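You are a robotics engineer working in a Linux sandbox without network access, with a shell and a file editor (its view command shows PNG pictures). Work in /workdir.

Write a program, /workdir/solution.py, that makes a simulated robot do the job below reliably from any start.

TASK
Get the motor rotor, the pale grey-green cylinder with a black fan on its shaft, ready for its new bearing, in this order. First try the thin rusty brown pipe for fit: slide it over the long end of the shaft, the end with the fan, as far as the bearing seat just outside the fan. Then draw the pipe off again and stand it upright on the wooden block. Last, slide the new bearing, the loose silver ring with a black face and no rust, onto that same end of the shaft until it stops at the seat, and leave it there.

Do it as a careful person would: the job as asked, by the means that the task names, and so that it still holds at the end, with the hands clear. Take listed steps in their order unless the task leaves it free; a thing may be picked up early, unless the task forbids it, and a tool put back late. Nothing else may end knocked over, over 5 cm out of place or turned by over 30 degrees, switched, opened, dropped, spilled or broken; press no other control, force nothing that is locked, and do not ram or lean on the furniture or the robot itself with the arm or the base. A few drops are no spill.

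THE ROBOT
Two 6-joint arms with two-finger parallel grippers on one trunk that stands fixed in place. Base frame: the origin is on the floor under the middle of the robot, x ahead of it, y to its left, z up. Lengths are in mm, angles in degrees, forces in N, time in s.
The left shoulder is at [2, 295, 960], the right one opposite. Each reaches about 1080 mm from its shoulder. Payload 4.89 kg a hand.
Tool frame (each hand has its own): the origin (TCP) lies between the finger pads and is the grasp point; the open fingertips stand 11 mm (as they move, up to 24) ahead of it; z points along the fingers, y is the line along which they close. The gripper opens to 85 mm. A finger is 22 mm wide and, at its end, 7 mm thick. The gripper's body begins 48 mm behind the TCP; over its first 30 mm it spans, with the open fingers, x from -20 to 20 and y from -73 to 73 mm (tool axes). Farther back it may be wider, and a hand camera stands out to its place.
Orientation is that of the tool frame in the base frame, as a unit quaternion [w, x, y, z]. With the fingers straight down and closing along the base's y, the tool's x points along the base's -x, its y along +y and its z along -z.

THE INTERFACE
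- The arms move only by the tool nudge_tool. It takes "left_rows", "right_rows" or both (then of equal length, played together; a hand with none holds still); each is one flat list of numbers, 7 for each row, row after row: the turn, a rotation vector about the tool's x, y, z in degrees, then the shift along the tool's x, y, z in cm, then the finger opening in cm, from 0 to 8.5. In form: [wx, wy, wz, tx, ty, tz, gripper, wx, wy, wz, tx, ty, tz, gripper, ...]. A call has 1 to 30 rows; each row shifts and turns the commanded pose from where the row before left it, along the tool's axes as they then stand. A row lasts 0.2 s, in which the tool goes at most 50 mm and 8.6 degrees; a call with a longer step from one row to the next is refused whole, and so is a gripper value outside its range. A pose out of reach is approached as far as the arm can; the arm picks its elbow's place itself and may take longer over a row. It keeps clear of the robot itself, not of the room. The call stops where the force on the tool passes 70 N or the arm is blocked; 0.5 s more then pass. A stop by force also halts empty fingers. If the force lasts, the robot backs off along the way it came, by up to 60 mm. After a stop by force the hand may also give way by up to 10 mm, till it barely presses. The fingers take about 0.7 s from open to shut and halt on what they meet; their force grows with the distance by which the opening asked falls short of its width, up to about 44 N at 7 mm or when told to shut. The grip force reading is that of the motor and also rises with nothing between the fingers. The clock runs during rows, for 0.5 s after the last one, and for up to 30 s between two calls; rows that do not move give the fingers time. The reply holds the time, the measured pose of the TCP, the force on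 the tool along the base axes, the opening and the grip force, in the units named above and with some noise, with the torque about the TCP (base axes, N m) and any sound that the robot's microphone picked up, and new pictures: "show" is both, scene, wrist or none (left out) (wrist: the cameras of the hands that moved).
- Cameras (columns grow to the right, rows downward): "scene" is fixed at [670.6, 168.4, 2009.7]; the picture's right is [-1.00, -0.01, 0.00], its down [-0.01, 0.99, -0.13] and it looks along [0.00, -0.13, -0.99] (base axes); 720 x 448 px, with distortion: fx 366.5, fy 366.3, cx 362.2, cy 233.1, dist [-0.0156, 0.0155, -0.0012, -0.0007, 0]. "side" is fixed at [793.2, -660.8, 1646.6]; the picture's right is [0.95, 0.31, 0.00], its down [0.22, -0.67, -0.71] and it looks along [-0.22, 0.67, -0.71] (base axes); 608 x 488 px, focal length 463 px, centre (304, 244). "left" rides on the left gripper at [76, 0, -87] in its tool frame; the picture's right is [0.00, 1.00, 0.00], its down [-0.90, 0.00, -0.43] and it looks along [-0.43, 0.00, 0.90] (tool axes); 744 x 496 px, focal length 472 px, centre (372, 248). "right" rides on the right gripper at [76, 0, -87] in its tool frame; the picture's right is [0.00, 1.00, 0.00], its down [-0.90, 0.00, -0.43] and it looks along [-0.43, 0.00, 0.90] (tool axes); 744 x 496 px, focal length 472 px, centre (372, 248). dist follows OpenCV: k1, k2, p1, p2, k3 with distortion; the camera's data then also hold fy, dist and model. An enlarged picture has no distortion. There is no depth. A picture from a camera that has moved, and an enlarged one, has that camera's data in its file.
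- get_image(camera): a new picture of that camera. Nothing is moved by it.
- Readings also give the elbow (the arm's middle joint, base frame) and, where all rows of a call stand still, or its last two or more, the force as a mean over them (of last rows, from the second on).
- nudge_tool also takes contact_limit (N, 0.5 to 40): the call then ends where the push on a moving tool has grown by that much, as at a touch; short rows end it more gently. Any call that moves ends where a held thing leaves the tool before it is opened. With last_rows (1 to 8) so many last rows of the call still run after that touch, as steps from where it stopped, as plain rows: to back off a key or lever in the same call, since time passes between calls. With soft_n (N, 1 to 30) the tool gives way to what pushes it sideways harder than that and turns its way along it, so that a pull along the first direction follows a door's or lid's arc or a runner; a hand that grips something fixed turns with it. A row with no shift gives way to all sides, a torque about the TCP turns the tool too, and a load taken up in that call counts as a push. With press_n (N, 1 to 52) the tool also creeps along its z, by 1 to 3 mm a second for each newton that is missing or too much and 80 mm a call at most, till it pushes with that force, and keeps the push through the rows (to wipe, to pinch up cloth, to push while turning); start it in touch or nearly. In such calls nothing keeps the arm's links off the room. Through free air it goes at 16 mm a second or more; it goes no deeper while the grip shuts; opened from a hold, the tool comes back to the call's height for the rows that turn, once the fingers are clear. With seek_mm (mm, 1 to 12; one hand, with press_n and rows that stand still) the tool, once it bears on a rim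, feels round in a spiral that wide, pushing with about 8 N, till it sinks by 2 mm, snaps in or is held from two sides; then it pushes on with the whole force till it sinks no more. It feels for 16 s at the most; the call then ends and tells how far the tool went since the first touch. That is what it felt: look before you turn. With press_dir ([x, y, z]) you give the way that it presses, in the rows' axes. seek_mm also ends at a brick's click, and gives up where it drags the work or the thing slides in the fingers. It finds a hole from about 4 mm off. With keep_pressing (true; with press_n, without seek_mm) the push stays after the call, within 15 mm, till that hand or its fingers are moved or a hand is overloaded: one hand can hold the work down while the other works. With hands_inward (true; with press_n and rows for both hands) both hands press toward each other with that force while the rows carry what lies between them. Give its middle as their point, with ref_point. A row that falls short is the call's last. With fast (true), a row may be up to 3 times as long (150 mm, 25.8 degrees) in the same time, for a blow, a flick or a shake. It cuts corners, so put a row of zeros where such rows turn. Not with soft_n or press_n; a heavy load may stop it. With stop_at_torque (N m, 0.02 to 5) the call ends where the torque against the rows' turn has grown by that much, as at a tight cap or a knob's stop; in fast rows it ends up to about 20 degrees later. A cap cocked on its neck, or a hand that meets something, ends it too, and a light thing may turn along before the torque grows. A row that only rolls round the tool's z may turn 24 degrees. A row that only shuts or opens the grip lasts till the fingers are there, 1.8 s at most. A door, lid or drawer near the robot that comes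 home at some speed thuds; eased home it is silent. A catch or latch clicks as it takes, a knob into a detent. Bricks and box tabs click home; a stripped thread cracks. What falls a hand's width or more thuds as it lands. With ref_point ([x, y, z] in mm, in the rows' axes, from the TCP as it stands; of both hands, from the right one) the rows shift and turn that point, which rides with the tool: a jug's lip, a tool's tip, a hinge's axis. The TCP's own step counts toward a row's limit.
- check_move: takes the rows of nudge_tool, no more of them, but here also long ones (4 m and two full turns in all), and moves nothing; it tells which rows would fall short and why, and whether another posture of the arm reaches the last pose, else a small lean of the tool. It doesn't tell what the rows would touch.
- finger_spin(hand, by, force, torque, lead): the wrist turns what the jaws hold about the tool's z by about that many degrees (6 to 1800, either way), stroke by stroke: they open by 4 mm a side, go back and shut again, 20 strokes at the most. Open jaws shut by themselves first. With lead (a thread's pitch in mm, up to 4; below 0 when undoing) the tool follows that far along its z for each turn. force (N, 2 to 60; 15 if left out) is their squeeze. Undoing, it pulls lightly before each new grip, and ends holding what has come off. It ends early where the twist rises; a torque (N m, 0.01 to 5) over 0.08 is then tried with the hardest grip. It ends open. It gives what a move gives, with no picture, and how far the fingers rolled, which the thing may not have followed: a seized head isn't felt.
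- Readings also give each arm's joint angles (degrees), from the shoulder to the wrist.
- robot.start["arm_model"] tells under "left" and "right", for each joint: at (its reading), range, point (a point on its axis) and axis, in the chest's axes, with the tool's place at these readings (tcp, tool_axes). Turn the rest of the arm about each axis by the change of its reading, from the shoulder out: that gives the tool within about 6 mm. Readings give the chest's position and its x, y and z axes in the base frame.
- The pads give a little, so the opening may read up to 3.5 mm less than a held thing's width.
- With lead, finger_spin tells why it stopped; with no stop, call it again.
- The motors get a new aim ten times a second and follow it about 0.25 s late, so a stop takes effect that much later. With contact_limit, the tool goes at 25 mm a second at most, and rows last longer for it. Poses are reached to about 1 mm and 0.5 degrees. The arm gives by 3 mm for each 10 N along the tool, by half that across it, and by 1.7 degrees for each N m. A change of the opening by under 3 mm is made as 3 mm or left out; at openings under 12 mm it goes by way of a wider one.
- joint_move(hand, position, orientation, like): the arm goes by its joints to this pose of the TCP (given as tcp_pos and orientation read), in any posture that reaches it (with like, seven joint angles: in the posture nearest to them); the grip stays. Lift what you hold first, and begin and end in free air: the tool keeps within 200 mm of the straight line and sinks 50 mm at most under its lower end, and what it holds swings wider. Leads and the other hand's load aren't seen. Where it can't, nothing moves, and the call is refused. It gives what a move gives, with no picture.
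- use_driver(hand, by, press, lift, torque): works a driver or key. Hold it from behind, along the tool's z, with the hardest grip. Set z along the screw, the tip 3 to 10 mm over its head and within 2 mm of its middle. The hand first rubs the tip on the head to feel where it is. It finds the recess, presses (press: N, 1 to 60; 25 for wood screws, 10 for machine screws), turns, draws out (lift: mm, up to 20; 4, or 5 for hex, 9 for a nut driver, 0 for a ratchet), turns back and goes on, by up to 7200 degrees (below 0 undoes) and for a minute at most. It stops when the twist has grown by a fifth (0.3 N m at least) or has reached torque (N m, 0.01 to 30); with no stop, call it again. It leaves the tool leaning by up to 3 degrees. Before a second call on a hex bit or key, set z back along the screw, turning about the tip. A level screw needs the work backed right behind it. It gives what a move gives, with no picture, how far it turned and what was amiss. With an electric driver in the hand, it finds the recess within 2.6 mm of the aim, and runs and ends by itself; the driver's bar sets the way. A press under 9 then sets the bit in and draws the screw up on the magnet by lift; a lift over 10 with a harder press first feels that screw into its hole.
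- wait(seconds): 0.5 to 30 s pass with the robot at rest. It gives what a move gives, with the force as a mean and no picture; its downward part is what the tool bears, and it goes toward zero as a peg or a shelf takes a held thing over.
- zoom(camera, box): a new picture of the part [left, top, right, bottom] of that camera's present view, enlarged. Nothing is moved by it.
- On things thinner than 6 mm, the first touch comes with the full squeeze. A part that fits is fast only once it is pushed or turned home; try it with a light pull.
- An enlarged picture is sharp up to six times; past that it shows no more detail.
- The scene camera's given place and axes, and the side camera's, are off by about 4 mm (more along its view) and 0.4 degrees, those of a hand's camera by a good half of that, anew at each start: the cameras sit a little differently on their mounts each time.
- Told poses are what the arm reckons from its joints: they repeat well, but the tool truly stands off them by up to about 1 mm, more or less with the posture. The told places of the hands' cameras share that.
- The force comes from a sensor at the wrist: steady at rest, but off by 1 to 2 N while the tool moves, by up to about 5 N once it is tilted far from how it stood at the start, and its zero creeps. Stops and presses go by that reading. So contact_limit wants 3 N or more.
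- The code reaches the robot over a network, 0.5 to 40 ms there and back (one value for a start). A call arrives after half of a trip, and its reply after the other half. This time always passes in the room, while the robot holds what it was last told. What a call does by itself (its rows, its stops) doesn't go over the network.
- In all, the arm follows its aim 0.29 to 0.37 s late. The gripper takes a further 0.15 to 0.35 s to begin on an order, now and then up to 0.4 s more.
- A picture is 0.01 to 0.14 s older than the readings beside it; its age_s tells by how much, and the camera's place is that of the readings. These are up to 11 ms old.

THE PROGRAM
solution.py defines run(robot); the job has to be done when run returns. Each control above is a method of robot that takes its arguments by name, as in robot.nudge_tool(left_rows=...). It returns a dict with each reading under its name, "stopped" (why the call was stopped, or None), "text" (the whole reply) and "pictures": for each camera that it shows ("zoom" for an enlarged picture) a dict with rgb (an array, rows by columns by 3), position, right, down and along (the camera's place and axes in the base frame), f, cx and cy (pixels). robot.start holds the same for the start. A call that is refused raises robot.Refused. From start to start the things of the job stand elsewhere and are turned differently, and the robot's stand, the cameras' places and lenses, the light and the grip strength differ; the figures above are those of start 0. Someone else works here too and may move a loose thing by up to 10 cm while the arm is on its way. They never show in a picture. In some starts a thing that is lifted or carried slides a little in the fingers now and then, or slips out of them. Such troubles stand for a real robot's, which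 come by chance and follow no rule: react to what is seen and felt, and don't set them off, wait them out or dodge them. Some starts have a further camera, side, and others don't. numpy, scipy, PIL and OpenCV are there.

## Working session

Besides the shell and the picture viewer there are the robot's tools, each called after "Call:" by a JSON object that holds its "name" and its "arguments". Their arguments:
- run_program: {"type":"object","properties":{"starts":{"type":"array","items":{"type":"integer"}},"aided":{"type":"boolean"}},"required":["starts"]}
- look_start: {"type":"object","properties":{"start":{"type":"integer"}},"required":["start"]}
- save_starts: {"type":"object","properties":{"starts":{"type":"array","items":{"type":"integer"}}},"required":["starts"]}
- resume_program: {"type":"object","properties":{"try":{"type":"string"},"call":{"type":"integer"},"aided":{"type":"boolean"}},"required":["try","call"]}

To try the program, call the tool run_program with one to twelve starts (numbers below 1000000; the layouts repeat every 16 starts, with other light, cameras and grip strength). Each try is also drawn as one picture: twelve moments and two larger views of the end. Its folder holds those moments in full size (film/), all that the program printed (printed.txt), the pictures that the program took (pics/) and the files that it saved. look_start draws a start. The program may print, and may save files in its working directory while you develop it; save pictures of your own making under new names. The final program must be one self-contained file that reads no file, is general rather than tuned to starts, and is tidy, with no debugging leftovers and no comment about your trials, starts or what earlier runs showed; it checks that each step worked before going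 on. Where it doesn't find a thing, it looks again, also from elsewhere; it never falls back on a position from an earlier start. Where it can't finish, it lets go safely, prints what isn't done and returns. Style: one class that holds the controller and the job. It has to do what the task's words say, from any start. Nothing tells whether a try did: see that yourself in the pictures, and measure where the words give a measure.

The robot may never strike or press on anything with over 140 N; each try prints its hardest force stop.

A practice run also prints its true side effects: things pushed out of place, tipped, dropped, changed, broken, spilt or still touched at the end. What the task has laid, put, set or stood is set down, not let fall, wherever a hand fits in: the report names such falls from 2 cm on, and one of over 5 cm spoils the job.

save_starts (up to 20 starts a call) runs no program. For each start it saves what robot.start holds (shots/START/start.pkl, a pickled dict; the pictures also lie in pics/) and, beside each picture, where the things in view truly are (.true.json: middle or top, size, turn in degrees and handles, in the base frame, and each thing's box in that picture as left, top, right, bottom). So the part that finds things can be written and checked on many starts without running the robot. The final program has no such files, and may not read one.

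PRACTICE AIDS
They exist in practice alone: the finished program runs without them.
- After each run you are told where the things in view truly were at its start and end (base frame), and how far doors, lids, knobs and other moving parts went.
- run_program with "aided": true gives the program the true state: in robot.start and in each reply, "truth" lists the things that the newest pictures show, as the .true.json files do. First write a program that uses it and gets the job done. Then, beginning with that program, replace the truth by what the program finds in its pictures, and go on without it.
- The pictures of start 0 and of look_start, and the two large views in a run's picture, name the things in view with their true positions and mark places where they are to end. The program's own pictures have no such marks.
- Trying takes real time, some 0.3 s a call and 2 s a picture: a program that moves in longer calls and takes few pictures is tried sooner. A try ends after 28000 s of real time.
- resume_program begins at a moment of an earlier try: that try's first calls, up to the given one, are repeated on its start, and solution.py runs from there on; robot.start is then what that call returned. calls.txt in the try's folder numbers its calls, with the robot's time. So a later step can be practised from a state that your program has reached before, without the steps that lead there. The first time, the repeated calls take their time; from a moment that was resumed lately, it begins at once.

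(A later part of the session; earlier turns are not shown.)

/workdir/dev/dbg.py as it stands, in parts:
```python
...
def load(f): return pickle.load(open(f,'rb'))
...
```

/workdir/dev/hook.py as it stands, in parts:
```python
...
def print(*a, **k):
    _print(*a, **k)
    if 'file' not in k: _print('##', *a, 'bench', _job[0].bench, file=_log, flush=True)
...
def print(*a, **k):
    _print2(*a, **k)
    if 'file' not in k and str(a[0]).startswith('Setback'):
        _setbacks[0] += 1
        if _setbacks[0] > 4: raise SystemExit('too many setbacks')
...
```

```bash
cd /workdir; sed -n 760,1100p dev/main.py; cat dev/hook.py dev/mk.sh dev/lg.sh
```

```text
        if self.feel(above, 4.0):
            raise RuntimeError(f'the fingers met something on their way to the {part.name}')
        if lying:
            tool = self.sources[part.name] = self.just_off_bench(tool, part.width)
        self.move(tool)
        self.set_fingers(0.0)
        if abs(self.width() - part.width) > 3:
            self.set_fingers(HALF_OPEN)
            raise RuntimeError(f'the fingers missed the {part.name}')
        self.part, self.held = part, part.grip
        self.get_clear()
        self.measure_hold(self.view())

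    def just_off_bench(self, tool, width):
        """Touch the bench; returns the pose, lifted or lowered so that the fingers just clear it as they shut."""
        if not self.feel(raised(tool, -20), 1.5):
            raise RuntimeError('the fingers did not meet the bench')
        touched = carry(self.tool(), fingertips(self.width()))[:, 2].min()
        if abs(touched - self.bench) > 7:
            raise RuntimeError('the fingers met something above the bench')
        return raised(tool, touched + 1.5 - carry(tool, fingertips(width))[:, 2].min())

    def mouth(self):
        """The middle of the held part's leading end, in the rotor's frame."""
        return (inv(self.places['rotor']) @ self.tool() @ self.held)[:3, 3]

    def get_clear(self):
        """Draw a held part off the shaft or lift it, or back the empty hand away."""
        if self.part is None:
            if self.tool()[2, 3] < self.bench + 180:
                self.feel(backed(self.tool(), 70), 5.0, 12.0)
        elif norm(self.mouth()[:2]) < 10 and -10 < self.mouth()[2] < CLEAR:
            for _ in range(4):
                if not self.slide(CLEAR + 5, 4.0, 7.0):
                    return
            raise RuntimeError(f'the {self.part.name} does not come off the shaft')
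        else:
            self.move(raised(self.tool(), 45))

    def let_go(self):
        width, self.part = self.part.width, None
        self.set_fingers(width + 6)
        self.set_fingers(HALF_OPEN)
        self.get_clear()

    def footing_for(self, spot, support):
        """The spot, turned to where the working hand best stands its part on it, or None."""
        def stations(option):
            tool = raised(option, 2) @ inv(self.held)
            return [tool, raised(tool, 45), backed(tool, 70)]
        return self.choose(self.hand, rolled(pose_of(spot)), stations, support)

    def set_down(self, spot, support=None):
        """Stand the held part upright on the spot, by touch."""
        footing = self.footing_for(spot, support)
        if footing is None:
            raise RuntimeError(f'there is no way to set the {self.part.name} down')
        self.travel(raised(footing, 45) @ inv(self.held))
        self.measure_hold(self.view())
        self.move(raised(footing, 14) @ inv(self.held))
        touched = self.feel(raised(footing, -10) @ inv(self.held), 1.5)
        if not touched or abs((self.tool() @ self.held)[2, 3] - spot[2]) > 8:
            raise RuntimeError(f'the {self.part.name} found no footing where it should')
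        self.let_go()

    def put_back(self):
        """Lower the held part by touch to where it was taken from, and let go."""
        self.get_clear()
        source = self.sources.get(self.part.name)
        if source is not None and inverse(self.arms[self.hand], source, self.arms[self.hand].at) is not None:
            self.travel(raised(source, 70))
        self.feel(raised(self.tool(), self.bench - self.tool()[2, 3]), 2.5)
        self.let_go()

    def relay_spot(self):
        """A bare spot on the bench, between the held part's place and the rotor, that both hands reach."""
        ends = [self.places[self.part.name][:3, 3], carry(self.places['rotor'], extent_of(ROTOR).mean(0))]
        spots = [np.r_[point[:2], self.bench] for point in np.linspace(*ends, 16)[4:]]
        spots = [spot for spot in spots if all(gap_to(thing, self.places[thing.name], [spot])[0] > 80
                                               for thing in THINGS if thing is not self.part)]
        spots.sort(key=lambda spot: plan_of(self.overview, around(spot, 45), self.bench, 5.0).image[..., 0].std())
        for spot in spots:
            if self.grasp_for('right', self.part, pose_of(spot)) is not None and self.footing_for(spot, None) is not None:
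                return spot
        raise RuntimeError('there is no free spot that both hands reach')

    def take(self, part):
        """Get the part into the right hand."""
        if self.part not in (None, part):
            self.put_back()
        if self.part is None:
            self.pick(part)
        if self.hand == 'left':
            self.set_down(self.relay_spot())
            self.pick(part)
        if self.hand == 'left':
            raise RuntimeError(f"the {part.name} is out of the right hand's reach")

    # Work on the shaft

    def at_shaft(self, offset):
        """The tool pose that holds the part in line with the shaft, its mouth at this offset from the seat."""
        return self.places['rotor'] @ pose_of(offset) @ inv(self.held)

    def slide(self, station, stride, limit):
        """Move the part along the shaft to the station; returns whether it was held up before."""
        way = self.places['rotor'][:3, 2] * (station - self.mouth()[2])
        return self.feel(pose_of(way) @ self.tool(), stride, limit)

    def centre(self, aim, station):
        """Bring the part's mouth to this offset from the shaft's axis, as closely as the arm can."""
        for _ in range(6):
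            error = np.r_[aim, station] - self.mouth()
            if norm(error[:2]) < 0.2 and abs(error[2]) < 1:
                return
            self.feel(pose_of(self.places['rotor'][:3, :3] @ error) @ self.tool(), 3.0)

    def sight_shaft(self):
        """Bring the held part before the shaft and measure both from there; returns whether the shaft was seen."""
        side_views = [(-105, 115, 15), (105, 115, 15)] if self.part is PIPE else [(-60, 70, 56), (60, 70, 56)]
        def stations(option):
            return [option @ pose_of(offset) @ inv(self.held) for offset in ((0, 0, 0), (0, 60, CLEAR), self.part.peek)]
        rotor = self.choose('right', rolled(self.places['rotor']), stations, ROTOR)
        if rotor is None:
            raise RuntimeError('the shaft is out of reach')
        self.places['rotor'] = rotor
        views = []
        for offset in side_views:
            if self.strain('right', self.at_shaft(offset), None) < np.inf:
                self.travel(self.at_shaft(offset))
                view = self.view()
                views += [self.past_load(view), self.past_load(self.enlarged(view, carry(rotor, corners((-15, 15), (-15, 15), (-35, TIP)))))]
        if views:
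            rotor, support = fit(ROTOR, rotor, views, (2, 2, 2, 0.4, 1, 0))
            if support < 0.4:
                return False
            self.places['rotor'] = rotor
        self.travel(self.at_shaft((0, 40, CLEAR + 10)))
        self.move(self.at_shaft((0, self.part.peek[1], CLEAR + 10)))
        self.feel(self.at_shaft(self.part.peek), 4.0)
        view = self.view()
        self.measure_hold(view)
        close = self.enlarged(view, np.vstack([carry(rotor, corners((-12, 12), (-12, 12), (-20, TIP))),
                                               carry(self.tool() @ self.held, corners((-1, 1), (-1, 1), (0,)) * self.part.width / 2)]))
        rotor, support = fit(ROTOR, rotor, [self.past_load(view), self.past_load(close)], (1, 1, 0.5, 0.1, 0.1, 0))
        self.places['rotor'] = rotor
        return support > 0.3

    def pass_step(self):
        """Try offsets round the measured axis, likeliest first, till the part's mouth goes over the shaft's step."""
        self.move(self.at_shaft((0, 0, CLEAR)))
        possible = 0.6 * self.random.standard_t(4, (1200, 2))
        aim, ahead = np.zeros(2), STEP + 5
        self.centre(aim, TIP + 6)
        if self.slide(ahead, 2.5, 4.0):
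            raise RuntimeError(f'the {self.part.name} met the tip of the shaft')
        for _ in range(20):
            self.centre(aim, ahead)
            self.slide(STEP - 10, 1.2, 4.0)
            if self.mouth()[2] < STEP - 6:
                return
            possible = possible[norm(possible - self.mouth()[:2], axis=1) > 0.55]
            aim = possible[(cdist(possible, possible) < 0.55).sum(1).argmax()]
            ahead = self.mouth()[2] + 3
            self.slide(ahead, 3.0, 7.0)
        raise RuntimeError(f'the {self.part.name} does not go over the step of the shaft')

    def slide_to_seat(self, part):
        self.take(part)
        if not self.sight_shaft():
            self.find(ROTOR)
            if not self.sight_shaft():
                raise RuntimeError('the shaft is not seen clearly')
        self.pass_step()
        self.slide(6, 2.5, 4.0)
        for _ in range(8):
            before = self.mouth()[2]
            if self.slide(-10, 1.2, 4.0) and self.mouth()[2] > before - 0.7:
                break
        else:
            raise RuntimeError(f'the {part.name} met no stop on the shaft')
        if abs(self.mouth()[2]) > 6:
            raise RuntimeError(f'the {part.name} stuck before the seat')

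    # The job

    def survey(self):
        self.measure_bench()
        self.park()
        self.overview = view_of(self.robot.get_image(camera='scene')['pictures']['scene'])
        self.find(BLOCK)
        self.find(ROTOR)

    def try_pipe(self):
        self.slide_to_seat(PIPE)

    def pipe_stands(self):
        pipe = inv(self.places['block']) @ self.find(PIPE)
        return pipe[2, 2] > 0.99 and np.abs(pipe[:2, 3]).max() < 33 and abs(pipe[2, 3]) < 10

    def stand_pipe(self):
        self.take(PIPE)
        self.get_clear()
        top = self.find(BLOCK)[:3, 3]
        aside = carry(inv(self.places['rotor']), top) * [1, 1, 0]
        self.set_down(top + 8 * unit(self.places['rotor'][:3, :3] @ aside * [1, 1, 0]), BLOCK)
        pipe, support = fit(PIPE, self.places['pipe'], [self.view()], (2, 2, 2, 1.5, 1.5, 0))
        if (support < 0.5 or pipe[2, 2] < 0.99) and not self.pipe_stands():
            raise RuntimeError('the pipe does not stand on the block')

    def fit_bearing(self):
        self.find(ROTOR)
        self.slide_to_seat(BEARING)
        self.let_go()
        view = self.look_at(self.places['rotor'][:3, 3])
        close = self.enlarged(view, carry(self.places['rotor'], corners((-30, 30), (-30, 30), (-45, TIP))))
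        bearing, support = fit(BEARING, self.places['bearing'], [close], (1.5, 1.5, 3, 2, 2, 0))
        rotor, _ = fit(ROTOR, self.places['rotor'], [without(close, BEARING, bearing)], (1.5, 1.5, 1.5, 0.3, 1, 0))
        if support < 0.4 or norm(difference(rotor, bearing)[0]) > 4:
            raise RuntimeError('the bearing is not seen at its seat')

    def check_pipe(self):
        if self.part is not None or not self.pipe_stands():
            self.stand_pipe()

    def attempt(self, step, tries=6):
        """Carry out a step, getting clear and beginning it anew when it fails; returns whether it worked."""
        for count in range(tries):
            try:
                if count:
                    self.get_clear()
                step()
                return True
            except (RuntimeError, self.robot.Refused) as trouble:
                print(f'Setback: {trouble}.')
        return False

    def withdraw(self):
        if self.part is not None:
            self.put_back()
        self.opening[self.hand] = WIDE_OPEN
        self.park()

    def run(self):
        steps = [(self.survey, 'finding the rotor and the block'),
                 (self.try_pipe, 'trying the pipe on the shaft'),
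                 (self.stand_pipe, 'standing the pipe on the block'),
                 (self.fit_bearing, 'sliding the bearing to its seat'),
                 (self.check_pipe, 'seeing that the pipe still stands')]
        while steps and self.attempt(steps[0][0]):
            print(f'Done: {steps.pop(0)[1]}.')
        if not self.attempt(self.withdraw, 3):
            steps.append((self.withdraw, 'taking the hands away'))
        for _, work in steps:
            print(f'Not done: {work}.')


def run(robot):
    RotorJob(robot).run()


# ---- development hook
import pickle as _pickle, sys as _sys, time as _time
np.set_printoptions(precision=2, suppress=True, linewidth=170)
_log = open('log.txt', 'w'); _n = [0]; _job = [None]
def _say(*a): print(*a, file=_log, flush=True)
def _stack():
    f = _sys._getframe(2); out = []
    while f:
        if f.f_code.co_name in RotorJob.__dict__ and f.f_code.co_name not in ('run', 'attempt'): out.append(f.f_code.co_name)
        f = f.f_back
    return '<'.join(out[:3])
_fit = fit
def fit(thing, guess, views, doubt):
    pose, support = _fit(thing, guess, views, doubt)
    name = getattr(thing, 'name', 'fingers'); where = _stack(); job = _job[0]
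    _n[0] += 1
    _say(f'  fit{_n[0]:03d} {name} {where} s={support:.2f} at', pose[:3, 3].round(1), 'z', pose[:3, 2].round(3).tolist(), 'moved', np.concatenate(difference(guess, pose))[:5])
    if job is not None:
        small = [dict(vars(v), rgb=cv2.imencode('.png', v.rgb.astype(np.uint8))[1], hidden=cv2.imencode('.png', v.hidden)[1]) for v in views]
        _pickle.dump(dict(name=name, where=where, guess=guess, views=small, doubt=doubt, pose=pose, support=support, tool=job.tool(), held=job.held, width=job.width(), hand=job.hand, mount=job.mounts[job.hand], places=dict(job.places)), open(f'fit{_n[0]:03d}.pkl', 'wb'))
    return pose, support
_follow = RotorJob.follow
def follow(self, path, **options):
    try:
        return _follow(self, path, **options)
    finally:
        r = self.reading; h = self.hand
        extra = f' mouth {self.mouth()}' if self.part is not None and norm(self.mouth()) < 70 else ''
        _say(f"{r['clock']:6.1f} {h[0]} {_stack()} n={len(path)} at {r[h + '_tcp_pos']} F={r[h + '_force']} w={r[h + '_width']} q={self.joints(h).round().astype(int).tolist()}{extra}", 'STOP ' + r['stopped'][:60] if r['stopped'] else '')
RotorJob.follow = follow
_init = RotorJob.__init__
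def init(self, robot):
    _init(self, robot); _job[0] = self
RotorJob.__init__ = init
_print = print
def print(*a, **k):
    _print(*a, **k)
    if 'file' not in k: _print('##', *a, 'bench', _job[0].bench, file=_log, flush=True)
_lik = likenesses
def likenesses(thing, view, area, level, count):
    out = _lik(thing, view, area, level, count); _say('  like', thing.name, [f[:2, 3].round().tolist() for f in out]); return out
_attempt = RotorJob.attempt
_setbacks = [0]
_print2 = print
def print(*a, **k):
    _print2(*a, **k)
    if 'file' not in k and str(a[0]).startswith('Setback'):
        _setbacks[0] += 1
        if _setbacks[0] > 4: raise SystemExit('too many setbacks')
_look = RotorJob.look_at; _looks = [0]
def look_at(self, point):
    _looks[0] += 1
    if _looks[0] > 22: raise SystemExit('too many looks')
    return _look(self, point)
RotorJob.look_at = look_at
#!/bin/sh
cd /workdir; if [ "$1" = final ]; then cp dev/main.py solution.py; else cat dev/main.py dev/hook.py > solution.py; fi; python3 -m py_compile solution.py && wc -l solution.py
#!/bin/sh
# lg.sh RUNDIR from to
sed 's/<slide_to_seat//; s/<try_pipe//; s/STOP stopped in row \([0-9]*\).*the force on the tool.*/TOUCH\1/; s/ q=\[[^]]*\]//; s/<look_at<look_at/<look/' /workdir/runs/$1/log.txt | grep -v 'recognise.*s=0\.[0-3]' | cut -c1-165 | sed -n "$2,$3p"
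```

```bash
cd /workdir; cat dev/dbg.py; ls shots/3 shots/3/pics; python3 - <<'E'
import json
d=json.load(open('shots/3/pics/000_scene.true.json')) if __import__('os').path.exists('shots/3/pics/000_scene.true.json') else None
print(json.dumps(d)[:3000])
E
```

```text
import pickle, json, glob, os, cv2, numpy as np
from scipy.spatial.transform import Rotation
np.set_printoptions(precision=2, suppress=True, linewidth=170)
def load(f): return pickle.load(open(f,'rb'))
def loadpic(f):
    p=json.load(open(f[:-4]+'.json')); p['rgb']=cv2.imread(f)[:,:,::-1]; return p
def tool_of(st,h='right'):
    q=st[h+'_orientation']; T=np.eye(4); T[:3,:3]=Rotation.from_quat([*q[1:],q[0]]).as_matrix(); T[:3,3]=st[h+'_tcp_pos']; return T
def vec(T): return np.r_[T[:3,3],Rotation.from_matrix(T[:3,:3]).as_rotvec(degrees=True)]
def overlay(item,k=1,crop=True,size=(744,496),gain=1.0):
    view,e,off,con,w=item
    im=np.clip(view.rgb[:,:,::-1]*gain,0,255).astype(np.uint8); im[view.hidden>0]//=2
    lo=np.array([0,0]); hi=np.array(im.shape[1::-1])
    if crop:
        lo=np.maximum(e.pixels.min(0)-15,0).astype(int); hi=np.minimum(e.pixels.max(0)+15,hi).astype(int)
    im=im[lo[1]:hi[1],lo[0]:hi[0]]; k=min(size[0]/im.shape[1],size[1]/im.shape[0])
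    im=cv2.resize(im,None,fx=k,fy=k,interpolation=cv2.INTER_CUBIC)
    noise=np.hypot(0.5,0.12*e.scale)
    for p,o,c,n in zip(e.pixels,off,con,noise):
        q=((p+0.5-lo)*k-0.5)*16
        cv2.circle(im,tuple(q.astype(int)),20,(0,255,0) if c>0.3 and abs(o)<1.5*n else (0,0,255),-1,cv2.LINE_AA,4)
    c=np.zeros((size[1],size[0],3),np.uint8); c[:im.shape[0],:im.shape[1]]=im[:size[1],:size[0]]; return c
def grid(ims,cols,f='/tmp/m.png'):
    ims=list(ims)
    while len(ims)%cols: ims.append(np.zeros_like(ims[0]))
    cv2.imwrite(f,np.vstack([np.hstack(ims[i:i+cols]) for i in range(0,len(ims),cols)]))
def byid(log):
    out={}
    for view,e,off,con,w in log:
        for i in np.unique(e.id):
            m=(e.id==i)&(con>0.3)
            out.setdefault(int(i),[]).append('%5.2f(%2d/%2d)'%(np.median((off/e.scale)[m]) if m.any() else np.nan,m.sum(),(e.id==i).sum()))
    for i in sorted(out): print('   ',i,' '.join(out[i]))
from types import SimpleNamespace
def loadfit(f):
    d=load(f); d['views']=[SimpleNamespace(**dict(v,rgb=cv2.imdecode(v['rgb'],1).astype(np.float32),hidden=cv2.imdecode(v['hidden'],0))) for v in d['views']]; return SimpleNamespace(**d)
def show(M,thing,pose,view,size=(744,496),crop=True,gain=1.0,text=''):
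    e=M.edges_in(view,thing,pose)
    im=np.clip(view.rgb[:,:,::-1]*gain,0,255).astype(np.uint8); im[view.hidden>0]//=2
    lo=np.array([0,0]); hi=np.array(im.shape[1::-1])
    if crop and len(e.pixels)>4:
        lo=np.maximum(e.pixels.min(0)-20,0).astype(int); hi=np.minimum(e.pixels.max(0)+20,hi).astype(int)
    im=im[lo[1]:hi[1],lo[0]:hi[0]]; k=min(size[0]/im.shape[1],size[1]/im.shape[0])
    im=cv2.resize(im,None,fx=k,fy=k,interpolation=cv2.INTER_CUBIC)
    if len(e.pixels)>4:
        off,con=M.edge_offsets(view,e,1.5*e.noise)
        for p,o,c,n in zip(e.pixels,off,con,e.noise):
            q=((p+0.5-lo)*k-0.5)*16
            cv2.circle(im,tuple(q.astype(int)),20,(0,255,0) if c>0.3 and abs(o)<1.5*n else (0,0,255),-1,cv2.LINE_AA,4)
    c=np.zeros((size[1],size[0],3),np.uint8); c[:im.shape[0],:im.shape[1]]=im[:size[1],:size[0]]
    cv2.putText(c,text,(4,14),0,0.5,(0,255,255),1,cv2.LINE_AA); return c
shots/3:
pics
start.pkl

shots/3/pics:
000_left.json
000_left.png
000_left.true.json
000_right.json
000_right.png
000_right.true.json
000_scene.json
000_scene.png
000_scene.true.json
000_side.json
000_side.png
000_side.true.json
{"time_s": 0.0, "things": [{"name": "steel drift pipe", "centre": [696.0, -67.0, 873.0], "size": [28.0, 28.0, 135.0], "yaw": 0.0, "tilt": 89, "foot_top_z": [856.0, 890.0], "box": [271, 219, 334, 279]}, {"name": "front bearing seat", "top": [840.0, -185.0, 922.0], "size": [42.0, 42.0], "yaw": -90.0}, {"name": "hardwood block", "top": [740.0, -300.0, 898.0], "size": [90.0, 80.0], "yaw": -90.0}, {"name": "new bearing", "centre": [926.0, 313.0, 866.0], "size": [40.0, 40.0, 12.0], "yaw": -89.0, "tilt": 0, "foot_top_z": [860.0, 872.0], "box": [526, 207, 549, 229]}, {"name": "hardwood block", "centre": [740.0, -300.0, 879.0], "size": [100.0, 90.0, 38.0],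 "yaw": -90.0, "tilt": 0, "foot_top_z": [860.0, 898.0], "box": [179, 310, 255, 384]}]}
```

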